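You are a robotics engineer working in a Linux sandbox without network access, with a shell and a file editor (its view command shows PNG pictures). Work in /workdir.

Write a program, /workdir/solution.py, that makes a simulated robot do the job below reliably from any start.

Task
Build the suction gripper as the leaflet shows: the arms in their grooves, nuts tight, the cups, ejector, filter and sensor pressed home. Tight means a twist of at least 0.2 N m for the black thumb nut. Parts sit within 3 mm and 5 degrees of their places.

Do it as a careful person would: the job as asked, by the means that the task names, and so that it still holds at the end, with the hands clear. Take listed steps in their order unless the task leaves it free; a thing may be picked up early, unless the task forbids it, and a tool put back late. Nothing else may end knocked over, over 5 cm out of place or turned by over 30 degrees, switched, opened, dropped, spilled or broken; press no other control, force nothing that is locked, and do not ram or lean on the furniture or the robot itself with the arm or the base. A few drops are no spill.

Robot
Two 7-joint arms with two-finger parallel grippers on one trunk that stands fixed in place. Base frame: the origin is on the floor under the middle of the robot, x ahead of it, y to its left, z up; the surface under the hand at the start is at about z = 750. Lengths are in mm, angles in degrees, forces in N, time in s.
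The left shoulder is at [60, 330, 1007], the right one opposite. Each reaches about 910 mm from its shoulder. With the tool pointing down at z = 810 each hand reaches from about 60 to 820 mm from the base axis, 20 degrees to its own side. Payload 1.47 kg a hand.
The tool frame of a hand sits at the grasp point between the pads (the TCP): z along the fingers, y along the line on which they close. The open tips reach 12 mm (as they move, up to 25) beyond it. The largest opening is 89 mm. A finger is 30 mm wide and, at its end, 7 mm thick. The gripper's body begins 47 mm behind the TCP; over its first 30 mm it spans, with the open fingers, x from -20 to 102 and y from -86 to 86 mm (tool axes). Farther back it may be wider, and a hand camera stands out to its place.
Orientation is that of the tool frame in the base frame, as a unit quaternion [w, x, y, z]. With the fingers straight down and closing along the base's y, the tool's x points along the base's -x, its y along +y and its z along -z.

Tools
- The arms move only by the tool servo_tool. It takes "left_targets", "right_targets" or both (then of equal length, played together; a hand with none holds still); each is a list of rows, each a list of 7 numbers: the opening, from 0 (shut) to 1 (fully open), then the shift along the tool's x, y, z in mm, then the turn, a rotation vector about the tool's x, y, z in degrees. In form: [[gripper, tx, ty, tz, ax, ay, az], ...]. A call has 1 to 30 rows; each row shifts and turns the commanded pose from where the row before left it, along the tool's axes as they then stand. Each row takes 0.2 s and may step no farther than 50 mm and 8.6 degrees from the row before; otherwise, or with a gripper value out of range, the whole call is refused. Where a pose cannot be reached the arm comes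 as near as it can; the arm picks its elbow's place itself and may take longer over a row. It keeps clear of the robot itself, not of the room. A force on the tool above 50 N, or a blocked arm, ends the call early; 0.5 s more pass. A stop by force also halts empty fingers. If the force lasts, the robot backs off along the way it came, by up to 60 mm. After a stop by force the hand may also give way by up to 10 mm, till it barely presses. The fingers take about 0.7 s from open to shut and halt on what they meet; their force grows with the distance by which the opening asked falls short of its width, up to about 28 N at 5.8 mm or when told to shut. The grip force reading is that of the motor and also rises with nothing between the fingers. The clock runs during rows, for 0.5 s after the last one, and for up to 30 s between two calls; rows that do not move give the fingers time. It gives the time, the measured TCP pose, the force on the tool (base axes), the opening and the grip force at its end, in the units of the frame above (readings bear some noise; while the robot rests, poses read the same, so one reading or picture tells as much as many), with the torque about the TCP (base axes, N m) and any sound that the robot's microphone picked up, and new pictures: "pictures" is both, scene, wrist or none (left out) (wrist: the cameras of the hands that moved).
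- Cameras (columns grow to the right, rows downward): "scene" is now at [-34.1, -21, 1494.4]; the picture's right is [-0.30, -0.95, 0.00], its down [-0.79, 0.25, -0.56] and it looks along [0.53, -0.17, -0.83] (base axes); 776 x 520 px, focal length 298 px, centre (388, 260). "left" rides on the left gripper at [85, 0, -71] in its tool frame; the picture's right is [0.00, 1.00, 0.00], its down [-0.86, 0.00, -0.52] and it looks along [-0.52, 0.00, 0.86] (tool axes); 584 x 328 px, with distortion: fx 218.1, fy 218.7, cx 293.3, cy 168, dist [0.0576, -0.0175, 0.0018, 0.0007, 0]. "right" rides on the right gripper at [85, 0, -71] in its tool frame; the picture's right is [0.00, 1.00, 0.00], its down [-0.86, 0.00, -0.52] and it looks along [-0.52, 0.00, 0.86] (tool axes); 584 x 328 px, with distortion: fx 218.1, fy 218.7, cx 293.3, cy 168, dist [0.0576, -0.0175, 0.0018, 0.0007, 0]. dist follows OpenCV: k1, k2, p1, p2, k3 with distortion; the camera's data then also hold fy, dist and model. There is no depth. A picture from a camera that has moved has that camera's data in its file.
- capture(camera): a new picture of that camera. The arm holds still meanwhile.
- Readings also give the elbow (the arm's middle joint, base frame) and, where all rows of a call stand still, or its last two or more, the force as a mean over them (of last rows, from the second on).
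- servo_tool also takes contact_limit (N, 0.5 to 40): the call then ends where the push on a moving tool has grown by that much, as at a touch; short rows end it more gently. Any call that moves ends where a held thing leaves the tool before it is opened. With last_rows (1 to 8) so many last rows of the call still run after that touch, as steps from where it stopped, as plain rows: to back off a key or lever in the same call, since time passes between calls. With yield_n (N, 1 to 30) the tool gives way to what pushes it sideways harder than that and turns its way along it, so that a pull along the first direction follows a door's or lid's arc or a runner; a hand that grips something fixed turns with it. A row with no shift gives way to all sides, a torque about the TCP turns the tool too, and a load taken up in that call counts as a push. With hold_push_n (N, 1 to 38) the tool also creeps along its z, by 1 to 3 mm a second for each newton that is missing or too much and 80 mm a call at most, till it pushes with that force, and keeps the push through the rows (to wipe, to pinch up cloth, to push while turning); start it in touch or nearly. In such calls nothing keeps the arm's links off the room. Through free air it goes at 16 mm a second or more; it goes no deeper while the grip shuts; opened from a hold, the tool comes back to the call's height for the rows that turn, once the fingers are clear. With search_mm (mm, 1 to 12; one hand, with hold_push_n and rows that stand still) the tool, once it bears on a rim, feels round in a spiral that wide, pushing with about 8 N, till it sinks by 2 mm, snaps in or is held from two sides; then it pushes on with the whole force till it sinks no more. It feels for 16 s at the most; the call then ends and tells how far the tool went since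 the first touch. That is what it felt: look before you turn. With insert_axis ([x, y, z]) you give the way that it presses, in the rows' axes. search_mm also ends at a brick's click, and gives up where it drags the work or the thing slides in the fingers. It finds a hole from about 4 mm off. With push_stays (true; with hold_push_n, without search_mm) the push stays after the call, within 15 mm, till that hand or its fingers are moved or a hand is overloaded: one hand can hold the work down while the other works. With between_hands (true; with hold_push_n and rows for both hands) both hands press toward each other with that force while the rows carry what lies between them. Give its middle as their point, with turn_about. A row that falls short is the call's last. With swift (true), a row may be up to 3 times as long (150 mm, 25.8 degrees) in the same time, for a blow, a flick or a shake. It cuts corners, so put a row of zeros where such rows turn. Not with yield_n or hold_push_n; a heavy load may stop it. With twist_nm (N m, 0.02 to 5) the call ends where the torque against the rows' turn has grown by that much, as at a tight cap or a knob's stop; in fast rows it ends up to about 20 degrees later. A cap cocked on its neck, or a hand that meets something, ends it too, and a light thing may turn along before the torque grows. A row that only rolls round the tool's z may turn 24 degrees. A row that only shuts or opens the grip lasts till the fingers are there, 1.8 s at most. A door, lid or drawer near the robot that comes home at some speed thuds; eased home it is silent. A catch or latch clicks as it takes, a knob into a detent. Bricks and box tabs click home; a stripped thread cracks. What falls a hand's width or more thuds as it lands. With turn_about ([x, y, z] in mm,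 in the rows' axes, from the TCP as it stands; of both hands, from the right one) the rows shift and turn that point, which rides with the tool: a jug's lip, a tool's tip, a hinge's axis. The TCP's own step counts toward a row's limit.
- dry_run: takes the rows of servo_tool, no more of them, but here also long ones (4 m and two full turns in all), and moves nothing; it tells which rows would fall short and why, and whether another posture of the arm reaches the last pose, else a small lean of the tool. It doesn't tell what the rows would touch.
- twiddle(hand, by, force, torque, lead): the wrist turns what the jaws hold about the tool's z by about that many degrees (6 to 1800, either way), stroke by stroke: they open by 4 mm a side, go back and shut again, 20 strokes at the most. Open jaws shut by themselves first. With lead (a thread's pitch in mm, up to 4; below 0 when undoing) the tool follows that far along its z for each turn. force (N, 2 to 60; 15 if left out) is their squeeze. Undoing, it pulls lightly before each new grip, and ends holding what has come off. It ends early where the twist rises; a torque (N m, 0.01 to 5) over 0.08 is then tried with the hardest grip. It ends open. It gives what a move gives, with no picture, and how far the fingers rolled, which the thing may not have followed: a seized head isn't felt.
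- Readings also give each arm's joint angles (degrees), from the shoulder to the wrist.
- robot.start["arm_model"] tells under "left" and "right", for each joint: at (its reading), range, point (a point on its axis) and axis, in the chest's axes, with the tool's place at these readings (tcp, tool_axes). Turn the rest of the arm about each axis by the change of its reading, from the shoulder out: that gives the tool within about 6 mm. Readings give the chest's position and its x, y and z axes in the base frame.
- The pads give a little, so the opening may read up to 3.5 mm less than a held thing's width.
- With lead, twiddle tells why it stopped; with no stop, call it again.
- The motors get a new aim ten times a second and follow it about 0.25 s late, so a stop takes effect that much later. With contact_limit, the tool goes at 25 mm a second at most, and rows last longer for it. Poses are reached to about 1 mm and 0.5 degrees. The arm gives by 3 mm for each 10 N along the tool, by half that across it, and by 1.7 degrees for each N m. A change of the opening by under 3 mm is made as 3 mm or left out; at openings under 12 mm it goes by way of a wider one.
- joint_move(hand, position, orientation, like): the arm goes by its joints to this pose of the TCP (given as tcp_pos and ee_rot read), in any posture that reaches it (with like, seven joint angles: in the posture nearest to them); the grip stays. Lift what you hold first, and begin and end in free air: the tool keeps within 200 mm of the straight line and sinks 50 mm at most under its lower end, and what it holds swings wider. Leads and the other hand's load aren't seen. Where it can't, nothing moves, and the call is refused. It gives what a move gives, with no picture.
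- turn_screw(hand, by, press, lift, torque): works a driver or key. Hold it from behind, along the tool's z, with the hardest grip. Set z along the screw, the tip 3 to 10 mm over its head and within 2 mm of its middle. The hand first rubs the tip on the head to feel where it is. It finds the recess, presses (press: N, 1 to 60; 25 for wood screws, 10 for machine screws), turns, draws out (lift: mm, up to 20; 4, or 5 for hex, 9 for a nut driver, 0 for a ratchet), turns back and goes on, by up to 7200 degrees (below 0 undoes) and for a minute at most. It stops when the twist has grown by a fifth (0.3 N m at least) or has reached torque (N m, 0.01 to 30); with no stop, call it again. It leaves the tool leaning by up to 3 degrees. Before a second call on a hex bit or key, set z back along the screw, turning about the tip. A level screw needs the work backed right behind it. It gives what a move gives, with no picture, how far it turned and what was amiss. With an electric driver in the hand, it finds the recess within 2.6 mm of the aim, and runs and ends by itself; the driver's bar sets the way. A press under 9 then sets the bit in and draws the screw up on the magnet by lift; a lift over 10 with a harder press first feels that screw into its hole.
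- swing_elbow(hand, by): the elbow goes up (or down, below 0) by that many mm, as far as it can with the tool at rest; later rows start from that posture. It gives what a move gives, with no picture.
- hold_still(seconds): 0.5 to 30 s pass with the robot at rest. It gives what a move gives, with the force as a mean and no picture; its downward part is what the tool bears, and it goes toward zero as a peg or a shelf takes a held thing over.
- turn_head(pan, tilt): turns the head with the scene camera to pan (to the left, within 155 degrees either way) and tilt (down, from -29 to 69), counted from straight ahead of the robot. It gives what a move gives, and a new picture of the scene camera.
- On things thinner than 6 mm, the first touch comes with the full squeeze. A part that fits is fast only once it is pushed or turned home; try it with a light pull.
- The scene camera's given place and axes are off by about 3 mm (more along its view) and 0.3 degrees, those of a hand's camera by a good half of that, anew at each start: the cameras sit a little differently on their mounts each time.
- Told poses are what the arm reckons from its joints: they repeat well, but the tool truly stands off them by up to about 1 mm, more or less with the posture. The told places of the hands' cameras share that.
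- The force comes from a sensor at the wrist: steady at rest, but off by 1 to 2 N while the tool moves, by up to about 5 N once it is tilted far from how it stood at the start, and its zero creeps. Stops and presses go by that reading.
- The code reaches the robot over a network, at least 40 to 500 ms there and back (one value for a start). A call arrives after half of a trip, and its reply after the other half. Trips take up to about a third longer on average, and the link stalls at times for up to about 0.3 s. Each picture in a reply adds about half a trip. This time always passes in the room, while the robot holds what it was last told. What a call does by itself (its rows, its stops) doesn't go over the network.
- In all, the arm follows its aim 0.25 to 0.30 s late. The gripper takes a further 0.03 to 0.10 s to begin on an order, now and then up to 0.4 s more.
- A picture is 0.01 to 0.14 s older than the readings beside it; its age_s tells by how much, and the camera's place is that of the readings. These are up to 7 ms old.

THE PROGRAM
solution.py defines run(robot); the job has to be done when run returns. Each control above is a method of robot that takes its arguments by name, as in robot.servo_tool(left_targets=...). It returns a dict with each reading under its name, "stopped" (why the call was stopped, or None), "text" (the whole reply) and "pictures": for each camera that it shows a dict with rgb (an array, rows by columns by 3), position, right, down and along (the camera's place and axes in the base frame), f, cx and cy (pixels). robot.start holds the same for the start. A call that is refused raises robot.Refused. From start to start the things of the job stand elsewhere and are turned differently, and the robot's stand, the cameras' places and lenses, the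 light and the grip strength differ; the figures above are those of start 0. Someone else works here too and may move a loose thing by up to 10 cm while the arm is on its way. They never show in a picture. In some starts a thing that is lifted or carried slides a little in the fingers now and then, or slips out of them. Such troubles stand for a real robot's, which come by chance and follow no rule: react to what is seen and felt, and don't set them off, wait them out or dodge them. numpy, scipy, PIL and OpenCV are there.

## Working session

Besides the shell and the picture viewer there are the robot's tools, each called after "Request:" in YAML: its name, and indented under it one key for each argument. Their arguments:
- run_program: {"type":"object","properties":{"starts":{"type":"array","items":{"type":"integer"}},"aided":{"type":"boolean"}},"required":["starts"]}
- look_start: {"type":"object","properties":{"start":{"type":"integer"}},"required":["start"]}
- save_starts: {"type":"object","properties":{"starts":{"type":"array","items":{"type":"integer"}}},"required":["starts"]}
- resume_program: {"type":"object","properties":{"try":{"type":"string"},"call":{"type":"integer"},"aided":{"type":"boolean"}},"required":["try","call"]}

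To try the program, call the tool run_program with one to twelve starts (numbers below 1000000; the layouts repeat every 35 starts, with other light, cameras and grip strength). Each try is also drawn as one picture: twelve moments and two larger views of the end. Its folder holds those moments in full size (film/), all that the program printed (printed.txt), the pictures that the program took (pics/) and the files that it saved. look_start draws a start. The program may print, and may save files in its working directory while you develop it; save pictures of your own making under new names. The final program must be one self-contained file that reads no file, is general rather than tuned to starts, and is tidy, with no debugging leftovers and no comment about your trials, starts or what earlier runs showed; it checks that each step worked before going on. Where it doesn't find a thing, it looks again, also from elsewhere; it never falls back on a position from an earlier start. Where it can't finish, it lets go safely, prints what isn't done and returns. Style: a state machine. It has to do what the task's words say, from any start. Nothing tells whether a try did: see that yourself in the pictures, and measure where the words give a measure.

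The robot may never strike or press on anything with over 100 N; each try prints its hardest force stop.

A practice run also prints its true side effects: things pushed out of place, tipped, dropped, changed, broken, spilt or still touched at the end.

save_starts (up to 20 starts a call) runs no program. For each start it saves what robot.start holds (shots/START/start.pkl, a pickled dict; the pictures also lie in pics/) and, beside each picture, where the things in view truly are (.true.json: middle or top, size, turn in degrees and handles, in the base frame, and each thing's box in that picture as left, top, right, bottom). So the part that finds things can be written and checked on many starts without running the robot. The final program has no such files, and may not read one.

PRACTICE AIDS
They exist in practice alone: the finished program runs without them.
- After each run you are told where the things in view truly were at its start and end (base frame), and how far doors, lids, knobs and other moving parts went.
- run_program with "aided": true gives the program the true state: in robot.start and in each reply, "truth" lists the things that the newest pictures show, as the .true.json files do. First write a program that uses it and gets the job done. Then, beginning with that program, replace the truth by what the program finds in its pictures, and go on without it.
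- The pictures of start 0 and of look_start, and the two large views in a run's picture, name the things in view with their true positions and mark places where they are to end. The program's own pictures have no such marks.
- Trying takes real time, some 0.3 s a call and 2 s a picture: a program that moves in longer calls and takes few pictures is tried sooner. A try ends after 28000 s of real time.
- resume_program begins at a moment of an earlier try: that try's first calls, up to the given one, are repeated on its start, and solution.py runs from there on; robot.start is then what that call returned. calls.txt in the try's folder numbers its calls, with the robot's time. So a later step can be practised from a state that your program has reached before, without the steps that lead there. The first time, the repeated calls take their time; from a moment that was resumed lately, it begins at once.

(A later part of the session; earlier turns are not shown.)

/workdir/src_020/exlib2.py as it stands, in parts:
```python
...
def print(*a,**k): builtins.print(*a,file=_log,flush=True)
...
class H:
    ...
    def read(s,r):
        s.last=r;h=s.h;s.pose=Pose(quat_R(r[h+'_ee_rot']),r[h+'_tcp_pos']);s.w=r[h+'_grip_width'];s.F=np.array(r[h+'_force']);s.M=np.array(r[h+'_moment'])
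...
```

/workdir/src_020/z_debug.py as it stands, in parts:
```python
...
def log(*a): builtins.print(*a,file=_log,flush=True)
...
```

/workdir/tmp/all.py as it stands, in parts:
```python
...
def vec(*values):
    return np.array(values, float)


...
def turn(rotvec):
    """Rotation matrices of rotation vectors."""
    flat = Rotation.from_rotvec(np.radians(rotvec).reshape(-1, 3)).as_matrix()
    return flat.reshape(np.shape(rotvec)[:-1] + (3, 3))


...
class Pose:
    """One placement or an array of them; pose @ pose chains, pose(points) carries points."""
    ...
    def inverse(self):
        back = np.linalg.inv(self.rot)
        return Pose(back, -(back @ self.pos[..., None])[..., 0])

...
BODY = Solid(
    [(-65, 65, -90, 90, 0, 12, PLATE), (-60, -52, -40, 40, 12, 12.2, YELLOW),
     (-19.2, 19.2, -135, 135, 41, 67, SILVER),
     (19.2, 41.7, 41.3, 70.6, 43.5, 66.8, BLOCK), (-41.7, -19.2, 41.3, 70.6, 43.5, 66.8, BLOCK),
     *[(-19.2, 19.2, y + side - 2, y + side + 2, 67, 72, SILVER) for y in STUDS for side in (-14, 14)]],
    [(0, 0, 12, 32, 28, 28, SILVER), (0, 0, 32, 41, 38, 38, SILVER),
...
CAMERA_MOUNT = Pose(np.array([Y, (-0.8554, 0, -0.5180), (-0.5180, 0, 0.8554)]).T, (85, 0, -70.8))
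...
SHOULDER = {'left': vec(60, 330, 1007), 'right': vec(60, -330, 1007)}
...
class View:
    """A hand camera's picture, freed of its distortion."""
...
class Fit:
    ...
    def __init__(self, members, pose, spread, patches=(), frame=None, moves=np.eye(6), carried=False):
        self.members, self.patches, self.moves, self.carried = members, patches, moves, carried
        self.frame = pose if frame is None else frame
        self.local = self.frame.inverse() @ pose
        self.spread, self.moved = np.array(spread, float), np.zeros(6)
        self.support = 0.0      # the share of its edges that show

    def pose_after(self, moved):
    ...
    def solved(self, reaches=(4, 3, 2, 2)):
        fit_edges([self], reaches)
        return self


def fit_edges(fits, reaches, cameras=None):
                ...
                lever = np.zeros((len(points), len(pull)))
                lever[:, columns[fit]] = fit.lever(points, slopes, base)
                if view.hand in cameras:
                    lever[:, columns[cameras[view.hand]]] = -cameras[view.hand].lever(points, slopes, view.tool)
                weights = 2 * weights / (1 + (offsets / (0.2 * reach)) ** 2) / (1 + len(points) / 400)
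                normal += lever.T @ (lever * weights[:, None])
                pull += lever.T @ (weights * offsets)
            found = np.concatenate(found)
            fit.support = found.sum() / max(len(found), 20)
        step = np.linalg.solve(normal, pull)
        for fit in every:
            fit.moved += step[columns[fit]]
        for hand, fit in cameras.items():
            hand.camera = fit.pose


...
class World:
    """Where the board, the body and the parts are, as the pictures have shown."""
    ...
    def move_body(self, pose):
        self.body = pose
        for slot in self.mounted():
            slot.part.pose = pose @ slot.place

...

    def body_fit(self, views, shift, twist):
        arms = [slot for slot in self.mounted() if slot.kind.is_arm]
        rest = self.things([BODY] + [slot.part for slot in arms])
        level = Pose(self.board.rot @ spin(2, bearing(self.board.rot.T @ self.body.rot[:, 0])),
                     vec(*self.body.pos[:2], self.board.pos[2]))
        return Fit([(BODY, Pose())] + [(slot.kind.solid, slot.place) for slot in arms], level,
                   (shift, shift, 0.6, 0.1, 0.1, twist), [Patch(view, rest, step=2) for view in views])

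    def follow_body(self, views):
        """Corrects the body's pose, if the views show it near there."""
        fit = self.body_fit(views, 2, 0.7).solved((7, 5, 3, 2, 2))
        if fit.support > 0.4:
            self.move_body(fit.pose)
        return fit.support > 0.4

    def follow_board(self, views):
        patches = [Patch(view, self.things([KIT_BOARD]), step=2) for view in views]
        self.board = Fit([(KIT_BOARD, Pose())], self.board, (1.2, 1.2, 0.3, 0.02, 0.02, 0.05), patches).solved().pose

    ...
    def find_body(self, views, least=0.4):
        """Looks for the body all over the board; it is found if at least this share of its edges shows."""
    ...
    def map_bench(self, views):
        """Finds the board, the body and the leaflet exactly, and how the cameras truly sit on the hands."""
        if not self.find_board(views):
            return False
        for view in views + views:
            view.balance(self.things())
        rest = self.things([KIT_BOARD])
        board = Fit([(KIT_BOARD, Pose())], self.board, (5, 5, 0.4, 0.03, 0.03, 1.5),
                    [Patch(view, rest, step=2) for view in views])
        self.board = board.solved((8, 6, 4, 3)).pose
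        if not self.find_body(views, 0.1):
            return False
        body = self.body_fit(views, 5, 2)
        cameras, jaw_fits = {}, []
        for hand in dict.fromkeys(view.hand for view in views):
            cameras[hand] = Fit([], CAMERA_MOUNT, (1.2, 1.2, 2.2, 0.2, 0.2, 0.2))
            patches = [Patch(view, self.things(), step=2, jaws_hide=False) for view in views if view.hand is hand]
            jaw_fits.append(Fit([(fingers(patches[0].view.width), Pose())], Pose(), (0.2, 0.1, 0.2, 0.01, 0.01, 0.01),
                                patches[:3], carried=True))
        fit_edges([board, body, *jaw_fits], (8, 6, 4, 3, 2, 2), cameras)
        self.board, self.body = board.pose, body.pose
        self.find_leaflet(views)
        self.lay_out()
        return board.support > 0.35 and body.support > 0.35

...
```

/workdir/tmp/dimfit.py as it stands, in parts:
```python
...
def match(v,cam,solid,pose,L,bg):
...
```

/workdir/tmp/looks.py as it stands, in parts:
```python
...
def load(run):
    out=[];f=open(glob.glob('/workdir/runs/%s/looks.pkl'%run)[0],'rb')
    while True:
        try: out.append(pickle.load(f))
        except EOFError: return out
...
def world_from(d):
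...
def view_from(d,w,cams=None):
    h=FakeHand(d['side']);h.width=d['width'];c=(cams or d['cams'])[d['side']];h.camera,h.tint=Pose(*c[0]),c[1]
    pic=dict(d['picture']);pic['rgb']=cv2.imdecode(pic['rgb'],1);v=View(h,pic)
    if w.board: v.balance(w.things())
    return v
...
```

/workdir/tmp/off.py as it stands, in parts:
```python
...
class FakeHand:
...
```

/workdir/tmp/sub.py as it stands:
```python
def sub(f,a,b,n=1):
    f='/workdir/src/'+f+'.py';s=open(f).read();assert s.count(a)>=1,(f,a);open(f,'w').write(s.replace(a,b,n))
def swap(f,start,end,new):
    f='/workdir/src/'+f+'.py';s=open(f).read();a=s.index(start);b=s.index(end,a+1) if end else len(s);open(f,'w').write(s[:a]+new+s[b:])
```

```bash
cd /workdir; cat > tmp/t42.py <<'E'
exec(open('tmp/off.py').read());exec(open('tmp/looks.py').read())
M0=CAMERA_MOUNT
def views_of(ds):
    H={s:FakeHand(s) for s in SHOULDER};out=[]
    for d in ds:
        h=H[d['side']];h.width=d['width'];pic=dict(d['picture']);pic['rgb']=cv2.imdecode(pic['rgb'],1);out.append(View(h,pic))
    return H,out
_fe=fit_edges;S=[]
def fit_edges(fits,reaches,cameras=None):
    _fe(fits,reaches,cameras);S.extend(round(float(f.support),2) for f in fits[:2])
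_Fit=Fit;START={}
class Fit(_Fit):
    def __init__(s,members,pose,*a,**k):
        if not members: pose=ORDER.pop(0)
        _Fit.__init__(s,members,pose,*a,**k)
rng=np.random.default_rng(int(sys.argv[1]));sig=vec(1.2,1.2,2.2,.17,.17,.17)
for run in sys.argv[2:]:
    L=load(run)
    for k in range(5):
        H,V=views_of([d for d in L[:10] if d['state']=='survey']);true={s:Pose(*L[-1]['cams'][s][0]) for s in H};E={}
        for s in H: E[s]=e=rng.normal(size=6)*sig*2.0;H[s].camera=true[s]@Pose(turn(e[3:]),e[:3])
        ORDER=[h.camera for h in dict.fromkeys(v.hand for v in V)];w=World();S.clear();ok=w.map_bench(V)
        print(run,ok,S[:4],w.body.pos,*['| %s -> %s'%(np.round(E[s],1),np.round((true[s].inverse()@H[s].camera).pos,1)) for s in H],flush=True)
E
(OMP_NUM_THREADS=1 python tmp/t42.py 0 020_start713 020_start720 020_start701 > tmp/a0.txt 2>&1 &) ; OMP_NUM_THREADS=1 python tmp/t42.py 1 020_start708 020_start727 017_start21 > tmp/a1.txt 2>&1; sleep 5; cat tmp/a0.txt tmp/a1.txt | sed -e 's/  */ /g'
```

```text
020_start713 True [0.37, 0.38, 0.79, 0.71] [640.58 -69.44 757.97] | [ 0.3 -0.3 2.8 0. -0.2 0.1] -> [-0.1 -0. 0.2] | [ 3.1 2.3 -3.1 -0.4 -0.2 0. ] -> [0.2 0.1 0. ]
020_start713 True [0.5, 0.48, 0.73, 0.66] [640.87 -69.52 758. ] | [-5.6 -0.5 -5.5 -0.2 -0.2 -0.1] -> [-2.9 -1.9 -0.2] | [ 1. 2.5 -0.6 0.5 -0.2 0.1] -> [ 0.1 -0.2 -0. ]
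020_start713 True [0.34, 0.32, 0.8, 0.71] [640.62 -69.53 758.08] | [ 2.2 0.2 -3.3 -0.3 -0.2 0.1] -> [-0. -0. 0.1] | [-2.4 -0.5 -0.7 0.2 0.1 0.1] -> [ 0. -0.1 -0. ]
020_start713 True [0.24, 0.34, 0.75, 0.6] [640.58 -70.7 757.32] | [-1.6 -0.3 3.4 0.5 -0.4 0.5] -> [-0.7 0.3 1.5] | [ 3.2 1.9 1.2 -0.1 0.5 0.7] -> [1.1 0.4 1.5]
020_start713 True [0.22, 0.3, 0.65, 0.58] [639.58 -70.86 757.4 ] | [ 4.3 3.2 1.6 -0.4 -0. 0.2] -> [2. 1.7 0.8] | [-3.1 0.9 1.9 0.2 -0.4 -0.2] -> [-0.6 0.6 0.9]
020_start720 True [0.17, 0.18, 0.74, 0.67] [ 690.19 -120.62 756.81] | [-1. -2.8 7.7 -0.2 0.1 -0.1] -> [-0.2 -0.9 3. ] | [ 3.8 3.2 2.8 -0.7 0. 0.2] -> [1.6 0.7 1.9]
020_start720 True [0.36, 0.31, 0.77, 0.7] [ 689.83 -120.01 757.59] | [ 2.4 -1.5 8. -0.4 -0.2 0.3] -> [0.2 0.2 2. ] | [ 0.1 4.8 0.8 -0.2 -0.1 -0.4] -> [-0.1 0.1 0.6]
020_start720 True [0.29, 0.34, 0.75, 0.67] [ 689.89 -119.77 757.38] | [-3.1 1.5 2.6 0.4 -0.3 0.6] -> [-2.8 1.2 3.3] | [-0.7 3.8 -1.9 -0.3 0.1 0.4] -> [-0.2 -0.1 0.5]
020_start720 True [0.47, 0.42, 0.73, 0.68] [ 689.94 -119.99 757.65] | [ 0.4 -1.4 -5.9 -0.5 0.2 0.3] -> [-0.2 0.1 0.1] | [-0.4 -2.6 3.8 -0.4 -0.2 0.2] -> [-0.1 -0.3 0.3]
020_start720 True [0.32, 0.31, 0.71, 0.56] [ 690.43 -119.14 756.93] | [-5.4 0.9 -2.6 0. -0. 0.1] -> [-2.9 1.2 2.5] | [ 1.7 -1.8 6.3 0.2 0.3 0.4] -> [ 0. -0.8 2. ]
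020_start701 True [0.44, 0.41, 0.75, 0.72] [ 640.49 -119.86 758.93] | [ 1.9 2. 0.3 -0.5 -0. -0.3] -> [-0.3 -0.1 -0.3] | [-3.4 0.6 -2.5 -0.4 -0.4 0.1] -> [-2.7 -0.5 -1.9]
020_start701 True [0.53, 0.45, 0.67, 0.64] [ 639.7 -120.75 758.68] | [ 0.9 3.2 -0.1 0.4 0.5 0.4] -> [-0. 0.5 0.1] | [-5.7 2.9 1.5 0.1 0.1 0.1] -> [-4.6 2.4 -1. ]
020_start701 True [0.49, 0.41, 0.81, 0.74] [ 640.48 -120.4 758.5 ] | [ 0.8 -0.9 -8.4 -0. -0.3 0.4] -> [ 0.1 -0. -0.2] | [-0.7 0.2 -3.7 -0.2 -0. -0.5] -> [-0. 0.1 -0.4]
020_start701 True [0.29, 0.34, 0.71, 0.65] [ 640.4 -120.39 757.47] | [ 0.7 -0.3 -5.2 -0.8 0.2 -0.1] -> [-0.1 -0.4 -0.5] | [-1.3 -0.6 8. -0. 0. -0.5] -> [-0.2 -0.1 0.7]
020_start701 True [0.3, 0.33, 0.74, 0.66] [ 640.68 -121.05 757.73] | [4. 2.2 4.7 0. 0.3 0.1] -> [0.8 0.3 1.1] | [ 1.5 -0.4 -6.5 0.3 -0.7 -0.1] -> [ 0.2 0.2 -0.3]
020_start708 True [0.34, 0.31, 0.71, 0.62] [ 641.03 -119.13 758.31] | [ 0.8 2. 1.5 -0.4 0.3 0.2] -> [-0. 0.2 -0.1] | [-1.3 1.4 1.6 0.1 0. 0.2] -> [-0. -0. 0.1]
020_start708 True [0.57, 0.5, 0.72, 0.65] [ 641.02 -118.79 758.49] | [-1.8 -0.4 -2.1 0.2 0. -0.1] -> [-0. 0. -0.1] | [-1.9 -0.6 0. -0.1 0.4 0.3] -> [-0. -0.1 0. ]
020_start708 True [0.32, 0.3, 0.54, 0.49] [ 644.21 -113.58 756.79] | [-6.5 -4.5 -0.8 -0.1 0.1 0.1] -> [-5.3 -4.7 1.4] | [ 5.1 -2.7 -1.7 0.7 0.2 0.2] -> [ 3.8 -4.8 1.2]
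020_start708 True [0.43, 0.37, 0.71, 0.66] [ 641.63 -118.55 758.06] | [-1.2 -4. 0.7 0. -0.4 -0.2] -> [-2.3 -2.9 0.8] | [-0.2 -2.3 -0.4 0. 0. -0.2] -> [-0.1 -0.5 -0. ]
020_start708 True [0.28, 0.3, 0.71, 0.63] [ 641. -118.96 757.94] | [ 1.4 2.1 1.4 -0.3 0.2 -0.2] -> [0.1 0.2 0.2] | [ 2.1 -2.6 4. -0. -0.4 -0.1] -> [ 0.1 -0.5 0.7]
020_start727 True [0.45, 0.58, 0.82, 0.71] [ 639.76 -120.53 758.94] | [ 0.1 0.7 -4.3 -0.4 0.1 -0.2] -> [-0. 0. -0.2] | [ 0.6 1.8 -7.3 0.1 0.4 -0.1] -> [-0. 0.3 -0.6]
020_start727 True [0.59, 0.5, 0.83, 0.72] [ 639.76 -120.4 758.44] | [-1.9 1.8 1.1 0.3 -0.1 -0.5] -> [-0. 0.2 0.1] | [-0.3 -1.1 3.4 0.1 -0.6 -0.4] -> [0.1 0.1 0.1]
020_start727 True [0.46, 0.45, 0.82, 0.71] [ 639.78 -120.47 758.61] | [ 2.1 1.6 -2.8 -0. 0.2 0.2] -> [ 0. 0.1 -0. ] | [ 2.1 0.6 -0.4 -0.1 0.4 -0.8] -> [ 0.1 0.1 -0. ]
020_start727 True [0.37, 0.42, 0.82, 0.72] [ 639.63 -120.37 758.49] | [-0.3 0.1 -6.3 0.1 -0.2 0.3] -> [ 0.1 0.1 -0.1] | [-0.3 1.6 5.4 0.1 -0.3 -0.5] -> [0.1 0.2 0.1]
020_start727 True [0.43, 0.47, 0.8, 0.7] [ 639.93 -120.69 758.59] | [ 4.2 -0.3 -3. 0. -0.1 0.3] -> [ 0.9 -0.5 -0.7] | [ 0.1 0. -3.1 0.2 -0.4 0.2] -> [ 0.1 0.1 -0.2]
017_start21 True [0.38, 0.24, 0.45, 0.42] [639.08 -73.65 759.12] | [ 3.7 -3.7 -10.9 0.2 0.9 -0.3] -> [ 2.1 -0.3 -7.3] | [-3. 1.4 -3.7 -0.2 -0.1 0.2] -> [-2.1 -0.4 -3.3]
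017_start21 True [0.25, 0.36, 0.78, 0.72] [639.7 -70.04 756.91] | [-1. 0.7 -0.8 -0.3 -0.1 -0.3] -> [ 0.1 -0.3 0.2] | [ 0. -2.7 -4.8 0.5 -0. -0. ] -> [-0.1 -0.4 -0. ]
017_start21 True [0.42, 0.43, 0.77, 0.72] [639.74 -70.13 756.99] | [ 1.2 -1. -1. 0.1 0.1 -0.4] -> [ 0.1 -0.3 0.1] | [ 2. -1.4 -4.6 -0.3 -0.1 0.6] -> [-0. -0.3 0. ]
017_start21 True [0.33, 0.36, 0.73, 0.69] [639.76 -70.18 757.02] | [-2.8 0.4 -9.4 -0. 0.3 -0.1] -> [-0.5 -1.2 -0.4] | [-1.5 0.6 3.1 0.2 0.7 0.1] -> [-0.1 -0.2 0.2]
017_start21 True [0.44, 0.42, 0.77, 0.69] [639.51 -69.93 757.25] | [-1.4 -0.3 -0.3 0. -0. 0.1] -> [ 0. -0.1 -0.1] | [-4. 2. -2.5 -0.4 0.2 0.4] -> [-1.1 1.2 -0.7]
```

```bash
cd /workdir; cat > tmp/e.py <<'E'
exec(open('/workdir/tmp/sub.py').read())
sub('e_world',"fit_edges([board, body, *jaw_fits], (8, 6, 4, 3, 2, 2), cameras)","fit_edges([board, body, *jaw_fits], np.repeat((12, 9, 7, 5, 4, 3, 2), 3), cameras)")
E
python tmp/e.py; time ((OMP_NUM_THREADS=1 python tmp/t42.py 0 020_start713 020_start720 020_start701 > tmp/a0.txt 2>&1 &) ; OMP_NUM_THREADS=1 python tmp/t42.py 1 020_start708 020_start727 017_start21 > tmp/a1.txt 2>&1); sleep 5; cat tmp/a0.txt tmp/a1.txt | sed -e 's/  */ /g'
```

```text
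020_start713 True [0.37, 0.38, 0.8, 0.71] [640.61 -69.45 758.08] | [ 0.3 -0.3 2.8 0. -0.2 0.1] -> [-0.1 -0. 0.2] | [ 3.1 2.3 -3.1 -0.4 -0.2 0. ] -> [ 0.1 -0.1 0.1]
020_start713 True [0.5, 0.48, 0.79, 0.71] [640.59 -69.43 758.22] | [-5.6 -0.5 -5.5 -0.2 -0.2 -0.1] -> [-0.1 0. 0.1] | [ 1. 2.5 -0.6 0.5 -0.2 0.1] -> [ 0.1 0. -0. ]
020_start713 True [0.34, 0.32, 0.79, 0.7] [640.59 -69.48 758.17] | [ 2.2 0.2 -3.3 -0.3 -0.2 0.1] -> [-0. 0. 0.1] | [-2.4 -0.5 -0.7 0.2 0.1 0.1] -> [ 0. -0.1 0. ]
020_start713 True [0.24, 0.34, 0.78, 0.71] [640.55 -69.48 758.06] | [-1.6 -0.3 3.4 0.5 -0.4 0.5] -> [-0.1 0.1 0.2] | [ 3.2 1.9 1.2 -0.1 0.5 0.7] -> [ 0.1 -0.1 0.1]
020_start713 True [0.22, 0.3, 0.79, 0.71] [640.55 -69.47 758.11] | [ 4.3 3.2 1.6 -0.4 -0. 0.2] -> [-0. 0. 0.1] | [-3.1 0.9 1.9 0.2 -0.4 -0.2] -> [ 0. -0.1 0. ]
020_start720 True [0.17, 0.18, 0.77, 0.71] [ 690.03 -120.04 757.78] | [-1. -2.8 7.7 -0.2 0.1 -0.1] -> [-0.1 0.3 0.4] | [ 3.8 3.2 2.8 -0.7 0. 0.2] -> [-0.1 -0.2 0.2]
020_start720 True [0.36, 0.31, 0.77, 0.71] [ 689.97 -119.93 757.84] | [ 2.4 -1.5 8. -0.4 -0.2 0.3] -> [0. 0.4 0.3] | [ 0.1 4.8 0.8 -0.2 -0.1 -0.4] -> [-0.1 -0.1 0.1]
020_start720 True [0.29, 0.34, 0.75, 0.7] [ 690.07 -120. 757.95] | [-3.1 1.5 2.6 0.4 -0.3 0.6] -> [-0.1 0.6 0.2] | [-0.7 3.8 -1.9 -0.3 0.1 0.4] -> [-0.1 -0.1 0. ]
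020_start720 True [0.47, 0.42, 0.76, 0.7] [ 690.06 -120.01 757.83] | [ 0.4 -1.4 -5.9 -0.5 0.2 0.3] -> [-0. 0.4 0.3] | [-0.4 -2.6 3.8 -0.4 -0.2 0.2] -> [-0. -0.3 0.2]
020_start720 True [0.32, 0.31, 0.76, 0.7] [ 690.05 -120.1 757.88] | [-5.4 0.9 -2.6 0. -0. 0.1] -> [-0.1 0.6 0.3] | [ 1.7 -1.8 6.3 0.2 0.3 0.4] -> [-0. -0.1 0.1]
020_start701 True [0.44, 0.41, 0.8, 0.74] [ 640.45 -120.43 758.47] | [ 1.9 2. 0.3 -0.5 -0. -0.3] -> [ 0. -0. -0.1] | [-3.4 0.6 -2.5 -0.4 -0.4 0.1] -> [-0. 0.1 -0.3]
020_start701 True [0.53, 0.45, 0.8, 0.74] [ 640.53 -120.43 758.4 ] | [ 0.9 3.2 -0.1 0.4 0.5 0.4] -> [ 0. 0.1 -0. ] | [-5.7 2.9 1.5 0.1 0.1 0.1] -> [-0.1 0.2 -0.2]
020_start701 True [0.49, 0.41, 0.81, 0.74] [ 640.48 -120.41 758.53] | [ 0.8 -0.9 -8.4 -0. -0.3 0.4] -> [ 0.1 -0. -0.1] | [-0.7 0.2 -3.7 -0.2 -0. -0.5] -> [-0. 0.1 -0.4]
020_start701 True [0.29, 0.34, 0.81, 0.74] [ 640.41 -120.42 758.27] | [ 0.7 -0.3 -5.2 -0.8 0.2 -0.1] -> [ 0.1 -0.1 0.1] | [-1.3 -0.6 8. -0. 0. -0.5] -> [-0. 0.1 -0.1]
020_start701 True [0.3, 0.33, 0.81, 0.74] [ 640.5 -120.43 758.39] | [4. 2.2 4.7 0. 0.3 0.1] -> [0.1 0. 0. ] | [ 1.5 -0.4 -6.5 0.3 -0.7 -0.1] -> [-0. 0.1 -0.2]
020_start708 True [0.34, 0.31, 0.71, 0.64] [ 641. -118.82 758.38] | [ 0.8 2. 1.5 -0.4 0.3 0.2] -> [ 0. -0. 0.1] | [-1.3 1.4 1.6 0.1 0. 0.2] -> [-0. -0. 0.1]
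020_start708 True [0.57, 0.5, 0.71, 0.65] [ 640.99 -118.84 758.48] | [-1.8 -0.4 -2.1 0.2 0. -0.1] -> [ 0. 0. -0.] | [-1.9 -0.6 0. -0.1 0.4 0.3] -> [-0. -0.1 0. ]
020_start708 True [0.32, 0.3, 0.7, 0.65] [ 641.04 -118.85 758.48] | [-6.5 -4.5 -0.8 -0.1 0.1 0.1] -> [-0.1 -0.1 0.1] | [ 5.1 -2.7 -1.7 0.7 0.2 0.2] -> [ 0. -0. 0.]
020_start708 True [0.43, 0.37, 0.71, 0.65] [ 640.98 -118.77 758.43] | [-1.2 -4. 0.7 0. -0.4 -0.2] -> [ 0. -0.1 0. ] | [-0.2 -2.3 -0.4 0. 0. -0.2] -> [-0. -0.1 0.1]
020_start708 True [0.28, 0.3, 0.72, 0.65] [ 640.96 -118.81 758.36] | [ 1.4 2.1 1.4 -0.3 0.2 -0.2] -> [0.1 0. 0.1] | [ 2.1 -2.6 4. -0. -0.4 -0.1] -> [ 0. -0.2 0.2]
020_start727 True [0.45, 0.58, 0.82, 0.71] [ 639.73 -120.54 758.74] | [ 0.1 0.7 -4.3 -0.4 0.1 -0.2] -> [ 0. 0. -0.1] | [ 0.6 1.8 -7.3 0.1 0.4 -0.1] -> [-0. 0.1 -0.2]
020_start727 True [0.59, 0.5, 0.82, 0.72] [ 639.72 -120.44 758.48] | [-1.9 1.8 1.1 0.3 -0.1 -0.5] -> [0. 0.1 0. ] | [-0.3 -1.1 3.4 0.1 -0.6 -0.4] -> [0.1 0.1 0.1]
020_start727 True [0.46, 0.45, 0.82, 0.72] [ 639.71 -120.48 758.67] | [ 2.1 1.6 -2.8 -0. 0.2 0.2] -> [ 0.1 0.1 -0.1] | [ 2.1 0.6 -0.4 -0.1 0.4 -0.8] -> [ 0. 0.1 -0.1]
020_start727 True [0.37, 0.42, 0.82, 0.73] [ 639.63 -120.4 758.53] | [-0.3 0.1 -6.3 0.1 -0.2 0.3] -> [ 0.1 0.1 -0. ] | [-0.3 1.6 5.4 0.1 -0.3 -0.5] -> [0. 0.1 0.1]
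020_start727 True [0.43, 0.47, 0.82, 0.71] [ 639.78 -120.46 758.65] | [ 4.2 -0.3 -3. 0. -0.1 0.3] -> [ 0.1 -0. -0.1] | [ 0.1 0. -3.1 0.2 -0.4 0.2] -> [ 0. 0.1 -0.1]
017_start21 True [0.38, 0.24, 0.76, 0.71] [639.69 -70.02 757.16] | [ 3.7 -3.7 -10.9 0.2 0.9 -0.3] -> [ 0.1 -0.3 0. ] | [-3. 1.4 -3.7 -0.2 -0.1 0.2] -> [-0.1 -0.2 0. ]
017_start21 True [0.25, 0.36, 0.77, 0.72] [639.7 -69.99 757.03] | [-1. 0.7 -0.8 -0.3 -0.1 -0.3] -> [ 0.1 -0.3 0.2] | [ 0. -2.7 -4.8 0.5 -0. -0. ] -> [-0.1 -0.2 0.1]
017_start21 True [0.42, 0.43, 0.77, 0.72] [639.74 -70.01 757.08] | [ 1.2 -1. -1. 0.1 0.1 -0.4] -> [ 0.1 -0.2 0.1] | [ 2. -1.4 -4.6 -0.3 -0.1 0.6] -> [-0. -0.3 0.1]
017_start21 True [0.33, 0.36, 0.78, 0.72] [639.65 -69.96 757.02] | [-2.8 0.4 -9.4 -0. 0.3 -0.1] -> [ 0. -0.2 0.1] | [-1.5 0.6 3.1 0.2 0.7 0.1] -> [-0.1 -0.2 0.1]
017_start21 True [0.44, 0.42, 0.77, 0.72] [639.69 -69.98 757. ] | [-1.4 -0.3 -0.3 0. -0. 0.1] -> [ 0.1 -0.2 0.2] | [-4. 2. -2.5 -0.4 0.2 0.4] -> [-0.1 -0.2 0.1]
real	1m9.440s
user	1m7.726s
sys	0m0.283s
```

```bash
cd /workdir; cat > tmp/e.py <<'E'
exec(open('/workdir/tmp/sub.py').read())
sub('e_world',"""        if not self.find_body(views, 0.1):
            return False
        body = self.body_fit""","""        self.find_body(views, 0)
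        body = self.body_fit""")
sub('e_world',"return board.support > 0.35 and body.support > 0.35","return board.support > 0.45 and body.support > 0.45")
swap('e_world',"    def follow_body(self, views):","    def follow_board(self, views):",'''    def follow_body(self, views):
        """Corrects the body's pose, if the views show enough of it there or a little to a side."""
        for shift in 0 * X, 5 * X, -5 * X, 5 * Y, -5 * Y:
            fit = self.body_fit(views, 2, 0.7, shift).solved((7, 5, 3, 2, 2))
            if fit.support > 0.4 and fit.matches > 80:
                self.move_body(fit.pose)
                return True
        return False

''')
sub('e_world',"    def body_fit(self, views, shift, twist):","    def body_fit(self, views, shift, twist, aside=0):")
sub('e_world',"""                     vec(*self.body.pos[:2], self.board.pos[2]))
        return Fit([(BODY""","""                     vec(*self.body.pos[:2], self.board.pos[2]) + aside)
        return Fit([(BODY""")
sub('d_vision',"""        self.support = 0.0      # the share of its edges that show
""","""        self.matches, self.support = 0, 0.0     # the number and the share of its edge points that show
""")
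sub('d_vision',"""            fit.support = found.sum() / max(len(found), 20)
""","""            fit.matches, fit.support = found.sum(), found.sum() / max(len(found), 20)
""")
E
python tmp/e.py; cat > tmp/t43.py <<'E'
import glob,re,collections
import numpy as np
for d in sorted(glob.glob('runs/01[78]_start*')+glob.glob('runs/02[0-9]_start*')):
    L=open(d+'/log.txt').read().split('\n');c=collections.Counter(l.split()[0] for l in L if re.match('[A-Z_]+  t=',l))
    if not c['CHOOSE']: continue
    tries=[];n=0
    for l in L:
        n+=l.startswith('CHOOSE')
        if 'is in place' in l: tries.append(n);n=0
    q=collections.defaultdict(list);state=None
    for l in L:
        if re.match('[A-Z_]+  t=',l): state=l.split()[0]
        g=re.match(r'\s*trace (.*?) q(-?[\d.]+)',l)
        if g and state in('VERIFY','INSPECT'): q[g[1]].append(float(g[2]))
    low=sorted((min(v),k) for k,v in q.items())[:2]
    miss=[l.split('missing')[1].split(' (')[0][:50] for l in L if 'detect missing [(' in l]
    print(d[5:],'srch',c['SEARCH'],'fast',c['FASTEN'],'ver',c['VERIFY'],'insp',c['INSPECT'],'maxtries',max(tries+[n]),'lowq',low,'miss',len(miss),miss[:1],'refreshF',sum('refresh' in l and 'False' in l for l in L))
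E
python tmp/t43.py
```

```text
017_start10 srch 15 fast 3 ver 16 insp 0 maxtries 15 lowq [(1.0, 'thumb nut'), (1.6, 'long arm')] miss 29 [" [('filter', 1)]"] refreshF 4
017_start12 srch 1 fast 3 ver 18 insp 1 maxtries 3 lowq [(0.5, 'filter'), (0.7, 'short arm')] miss 0 [] refreshF 0
017_start19 srch 1 fast 3 ver 18 insp 1 maxtries 3 lowq [(0.5, 'filter'), (0.5, 'short arm')] miss 0 [] refreshF 0
017_start2 srch 1 fast 3 ver 18 insp 1 maxtries 3 lowq [(0.8, 'filter'), (0.9, 'short arm')] miss 0 [] refreshF 0
017_start21 srch 1 fast 3 ver 18 insp 1 maxtries 3 lowq [(0.8, 'thumb nut'), (1.0, 'filter')] miss 0 [] refreshF 0
017_start25 srch 7 fast 3 ver 19 insp 1 maxtries 8 lowq [(-0.7, 'filter'), (0.7, 'short arm')] miss 9 [" [('filter', 1)]"] refreshF 1
017_start28 srch 4 fast 3 ver 18 insp 1 maxtries 4 lowq [(0.5, 'short arm'), (0.9, 'thumb nut')] miss 0 [] refreshF 0
017_start29 srch 2 fast 3 ver 18 insp 1 maxtries 4 lowq [(0.4, 'short arm'), (0.8, 'thumb nut')] miss 0 [] refreshF 0
017_start31 srch 3 fast 3 ver 18 insp 1 maxtries 6 lowq [(0.8, 'thumb nut'), (0.9, 'short arm')] miss 0 [] refreshF 0
017_start33 srch 2 fast 3 ver 18 insp 1 maxtries 3 lowq [(0.7, 'short arm'), (0.9, 'thumb nut')] miss 0 [] refreshF 0
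017_start67 srch 18 fast 0 ver 2 insp 0 maxtries 18 lowq [(1.6, 'long arm')] miss 19 [" [('long arm', 1)]"] refreshF 6
017_start7 srch 12 fast 3 ver 15 insp 0 maxtries 10 lowq [(-3.1, 'orange cup'), (1.1, 'thumb nut')] miss 0 [] refreshF 0
018_start15 srch 0 fast 3 ver 18 insp 1 maxtries 3 lowq [(0.8, 'thumb nut'), (0.9, 'short arm')] miss 0 [] refreshF 0
018_start18 srch 1 fast 3 ver 18 insp 1 maxtries 4 lowq [(0.8, 'filter'), (0.9, 'long arm')] miss 0 [] refreshF 0
018_start24 srch 10 fast 3 ver 12 insp 0 maxtries 10 lowq [(1.0, 'thumb nut'), (1.7, 'long arm')] miss 0 [] refreshF 0
018_start38 srch 1 fast 3 ver 18 insp 1 maxtries 4 lowq [(0.6, 'short arm'), (0.9, 'thumb nut')] miss 0 [] refreshF 0
018_start39 srch 2 fast 3 ver 18 insp 1 maxtries 4 lowq [(0.8, 'short arm'), (0.8, 'thumb nut')] miss 0 [] refreshF 1
018_start40 srch 2 fast 3 ver 18 insp 1 maxtries 3 lowq [(0.7, 'short arm'), (0.9, 'thumb nut')] miss 0 [] refreshF 0
018_start44 srch 8 fast 3 ver 18 insp 1 maxtries 4 lowq [(0.8, 'thumb nut'), (0.9, 'filter')] miss 0 [] refreshF 2
018_start49 srch 5 fast 3 ver 18 insp 1 maxtries 4 lowq [(0.9, 'short arm'), (0.9, 'thumb nut')] miss 0 [] refreshF 0
018_start51 srch 1 fast 3 ver 18 insp 1 maxtries 2 lowq [(0.9, 'thumb nut'), (1.0, 'long arm')] miss 0 [] refreshF 1
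018_start70 srch 3 fast 3 ver 18 insp 1 maxtries 5 lowq [(0.8, 'thumb nut'), (0.9, 'short arm')] miss 0 [] refreshF 0
018_start81 srch 0 fast 3 ver 18 insp 1 maxtries 3 lowq [(0.9, 'short arm'), (0.9, 'thumb nut')] miss 0 [] refreshF 0
018_start93 srch 0 fast 3 ver 18 insp 1 maxtries 2 lowq [(0.4, 'short arm'), (0.7, 'filter')] miss 0 [] refreshF 0
020_start701 srch 2 fast 3 ver 18 insp 1 maxtries 3 lowq [(0.8, 'thumb nut'), (0.9, 'short arm')] miss 0 [] refreshF 0
020_start706 srch 0 fast 3 ver 18 insp 1 maxtries 3 lowq [(0.9, 'filter'), (1.0, 'long arm')] miss 0 [] refreshF 0
020_start707 srch 0 fast 3 ver 18 insp 1 maxtries 2 lowq [(0.8, 'thumb nut'), (0.9, 'short arm')] miss 0 [] refreshF 0
020_start708 srch 16 fast 4 ver 13 insp 0 maxtries 17 lowq [(1.1, 'thumb nut'), (1.7, 'long arm')] miss 14 [" [('orange cup', 1)]"] refreshF 0
020_start710 srch 0 fast 3 ver 18 insp 1 maxtries 2 lowq [(0.9, 'thumb nut'), (1.0, 'short arm')] miss 0 [] refreshF 0
020_start713 srch 5 fast 3 ver 18 insp 1 maxtries 4 lowq [(0.7, 'short arm'), (0.9, 'thumb nut')] miss 1 [" [('filter', 1)]"] refreshF 0
020_start717 srch 1 fast 3 ver 18 insp 1 maxtries 3 lowq [(0.8, 'thumb nut'), (1.0, 'short arm')] miss 0 [] refreshF 0
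020_start720 srch 2 fast 3 ver 18 insp 1 maxtries 4 lowq [(0.8, 'thumb nut'), (0.9, 'filter')] miss 0 [] refreshF 0
020_start722 srch 0 fast 3 ver 18 insp 1 maxtries 2 lowq [(0.7, 'filter'), (0.8, 'short arm')] miss 0 [] refreshF 0
020_start724 srch 0 fast 3 ver 18 insp 1 maxtries 3 lowq [(0.8, 'thumb nut'), (0.9, 'filter')] miss 0 [] refreshF 0
020_start726 srch 1 fast 3 ver 18 insp 1 maxtries 4 lowq [(0.7, 'thumb nut'), (0.8, 'short arm')] miss 0 [] refreshF 0
020_start727 srch 0 fast 3 ver 18 insp 1 maxtries 4 lowq [(0.8, 'short arm'), (0.8, 'thumb nut')] miss 0 [] refreshF 0
021_start708 srch 0 fast 0 ver 0 insp 0 maxtries 1 lowq [] miss 0 [] refreshF 0
```

```bash
cd /workdir; cat > tmp/t44.py <<'E'
exec(open('tmp/off.py').read());exec(open('tmp/looks.py').read())
for run in sorted(glob.glob('runs/020_start*'))[int(sys.argv[1])::2]:
    if '708' in run: continue
    L=load(run[5:]);ns=[]
    for i,d in enumerate(L):
        if d['state'] in('mount','fasten','insert') and not (d['state']=='mount' and d['stop']>=15) and (i%2 or d['state']!='mount'):
            w=world_from(d);f=w.body_fit([view_from(d,w)],2,.7).solved((7,5,3,2,2));ns.append((int(f.matches),round(float(f.support),2),i))
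    print(run,len(ns),sorted(ns)[:2],sorted(ns,key=lambda p:p[1])[:2],flush=True)
E
(OMP_NUM_THREADS=1 python tmp/t44.py 0 > tmp/a0.txt 2>&1 &) ; OMP_NUM_THREADS=1 python tmp/t44.py 1 > tmp/a1.txt 2>&1; sleep 12; cat tmp/a0.txt tmp/a1.txt; cat tmp/t21.py; cat tmp/plan.py | head -50
```

```text
runs/020_start701 40 [(191, 0.29, 27), (330, 0.59, 90)] [(191, 0.29, 27), (488, 0.57, 143)]
runs/020_start707 39 [(223, 0.57, 76), (261, 0.61, 75)] [(559, 0.53, 41), (223, 0.57, 76)]
runs/020_start710 39 [(101, 0.7, 77), (121, 0.72, 75)] [(436, 0.58, 94), (617, 0.6, 143)]
runs/020_start717 41 [(334, 0.68, 104), (338, 0.66, 101)] [(453, 0.53, 135), (406, 0.55, 94)]
runs/020_start722 40 [(274, 0.54, 135), (336, 0.49, 99)] [(356, 0.49, 98), (336, 0.49, 99)]
runs/020_start726 38 [(341, 0.7, 23), (350, 0.58, 78)] [(870, 0.56, 58), (885, 0.57, 59)]
runs/020_start706 39 [(303, 0.67, 92), (310, 0.64, 91)] [(948, 0.6, 56), (959, 0.61, 55)]
runs/020_start713 35 [(228, 0.64, 90), (243, 0.63, 89)] [(527, 0.55, 183), (353, 0.56, 177)]
runs/020_start720 41 [(306, 0.56, 149), (328, 0.56, 197)] [(560, 0.55, 207), (306, 0.56, 149)]
runs/020_start724 33 [(298, 0.66, 95), (303, 0.63, 97)] [(442, 0.54, 129), (532, 0.58, 105)]
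runs/020_start727 33 [(327, 0.55, 133), (353, 0.7, 23)] [(327, 0.55, 133), (777, 0.58, 55)]
# detection on the survey looks of stored runs, against truth
exec(open('/workdir/tmp/off.py').read());exec(open('/workdir/tmp/looks.py').read())
import collections
C=collections.Counter();t0=time.time()
for f in sorted(glob.glob('runs/%s/looks.pkl'%sys.argv[1])):
    run=f.split('/')[1];L=load(run);S=[d for d in L if d['state']=='survey'];first=L[len(S)]
    w=world_from(first);w.parts=[];V=[view_from(d,w,first['cams']) for d in S]
    T={}
    for d in S:
        for t in d['truth'] or []:
            if t['name'] in KIND_OF and 'centre' in t and not any(norm(vec(*c)-t['centre'])<8 for n,c in T if n==t['name']): T[t['name'],tuple(t['centre'])]=t
    t1=time.time();w.detect(V);out=[]
    for t in T.values():
        k=KIND_OF[t['name']];P=[p for p in w.parts if p.kind is k and norm(p.middle-t['centre'])<22]
        if not P: out.append('MISS %s %s tilt %s'%(k.name,t['centre'],t['tilt']));C['miss']+=1;continue
        p=P[0];e=p.middle-t['centre'];p.seen=1
        if norm(e)>6 or abs(angle(p.pose.axis,Z)-t['tilt'])>20: out.append('off %s %s tilt %s est %.0f'%(k.name,e.round(),t['tilt'],angle(p.pose.axis,Z)));C['off']+=1
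        else: C['good']+=1
    for p in w.parts:
        if not hasattr(p,'seen'): out.append('PHANTOM %s %s'%(p.kind.name,p.middle.round()));C['phantom']+=1
    print(run,len(T),'%.0fs'%(time.time()-t1),'; '.join(out),flush=True)
print(C,time.time()-t0)
# offline planning on the 35 layouts with truth
exec(open('tmp/off.py').read())
def world_of(s,rng):
    W=World();W.board=W.body=Pose(pos=(*BODIES[s],758));W.leaflet=W.board.shifted(vec(185,0,-8))@LEAFLET_LEAN;W.lay_out()
    for t in TRUTH0[s]:
        if t['name'] not in KIND_OF: continue
        k=KIND_OF[t['name']];c=t['centre']
        if k.is_arm: g=(*c,t['yaw']+90,0,t['tilt']*rng.choice((-1,1))) if t['tilt']>16 else (*c,t['yaw']+90,0,0)
        else: g=(*c,t['yaw']+90+180*rng.integers(2),t['tilt'],0)
        p=tumbled(k,np.array(g,float));gap=W.floor.gaps(p(k.solid.skin(2))).min()
        W.parts.append(Part(k,p.shifted(max(0,-gap)*Z)))
    return W
def say(h,kind):
    g=h.grip;return '%s lean%2.0f a%3.0f op%2.0f c%4.1f'%(h.side[0],angle(h.tool.axis,-Z),angle(g.axis,-Z),h.opening,h.cost)
if __name__=='__main__':
  t0=time.time()
  for k in KINDS: print(k.name,len(carrying_grips(k).tools),end='; ')
  print([len(p) for p in gripper_points(40)],time.time()-t0)
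  for s in eval(sys.argv[1]):
    rng=np.random.default_rng(s+int(sys.argv[2]) if len(sys.argv)>2 else s);W=world_of(s,rng);print('layout',s,BODIES[s])
    for slot in W.slots[:int(os.environ.get("UPTO",15))]:
        if not W.loose(slot.kind): continue
        t0=time.time();out=['%-28s'%slot.name];worst=0
        for hop in range(7):
            for part,waits in errands(W,slot):
                R=Route(W,part,waits,None);h=R.pick();goal=not R.waits
                if h: break
                out.append('(none %s)'%part.middle.round())
            if not h: out.append('NO PICK');worst=99;W.put(W.loose(slot.kind)[0],W.seat(slot),slot);break
            worst=max(worst,h.cost+(0 if goal else 50))
            if not R.leads_on: out.append('RESCUE %s '%part.middle.round()+say(h,part.kind));worst=99;W.put(part,part.pose.shifted(across(R.free_spot()-part.middle,Z)+(750-part.pose(part.kind.solid.skin(2))[:,2].min())*Z));continue
            r=R.place(h.side,h.grip)
            if not r: out.append('NO PLACE');worst=99;W.put(W.loose(slot.kind)[0],W.seat(slot),slot);break
            stop,p=r;out.append(('' if goal else 'ASIDE '+part.kind.name)+' %s t%d '%(part.middle.round().astype(int),angle(part.pose.axis,Z))+say(h,part.kind)+' -> %s %2.0f'%('slot' if stop.slot is slot else 'sock' if stop.slot else 'rest%d'%angle(stop.pose.axis,Z),angle(p.tool.axis,-Z)))
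            W.put(part,stop.rest,stop.slot);part.put_aside=True
            if stop.slot is slot: break
        part=slot.part;room=Room(W,[part])
        if slot.kind is NUT or slot.kind in FITTINGS:
            h=best_hold((turning_grips() if slot.kind is NUT else pressing_grips(slot.kind)).holds(room,part.pose,1))
            out.append('F '+('%s%.0f'%(h.side[0],angle(h.tool.axis,-Z)) if h else 'NONE'));worst=max(worst,(h.cost*2 if h else 99))
        if worst>float(os.environ.get('MINC',0)): print('  ',' |'.join(out),'%.0fs'%(time.time()-t0),flush=True)
```

```bash
cd /workdir; ls; ls src; wc -l src/*.py; cat tmp/opt.txt; grep -n "matches" src/*.py
```

```text
data
pics
reg
runs
shots
solution.py
src
src_014
src_017
src_018
src_018b
src_020
start0
tmp
a_geom.py
b_models.py
c_hands.py
colours.txt
d_vision.py
e_world.py
exlib.py
exlib2.py
f_plan.py
g_job.py
vis.py
z_debug.py
z_exp.py
   263 src/a_geom.py
   130 src/b_models.py
   205 src/c_hands.py
   318 src/d_vision.py
   588 src/e_world.py
   101 src/exlib.py
    42 src/exlib2.py
   492 src/f_plan.py
   559 src/g_job.py
    36 src/vis.py
    81 src/z_debug.py
    57 src/z_exp.py
  2872 total
dict(sim_limit=3300,real_limit=6600)
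src/d_vision.py:269:        self.matches, self.support = 0, 0.0     # the number and the share of its edge points that show
src/d_vision.py:312:            fit.matches, fit.support = found.sum(), found.sum() / max(len(found), 20)
src/e_world.py:356:            if fit.support > 0.4 and fit.matches > 80:
```

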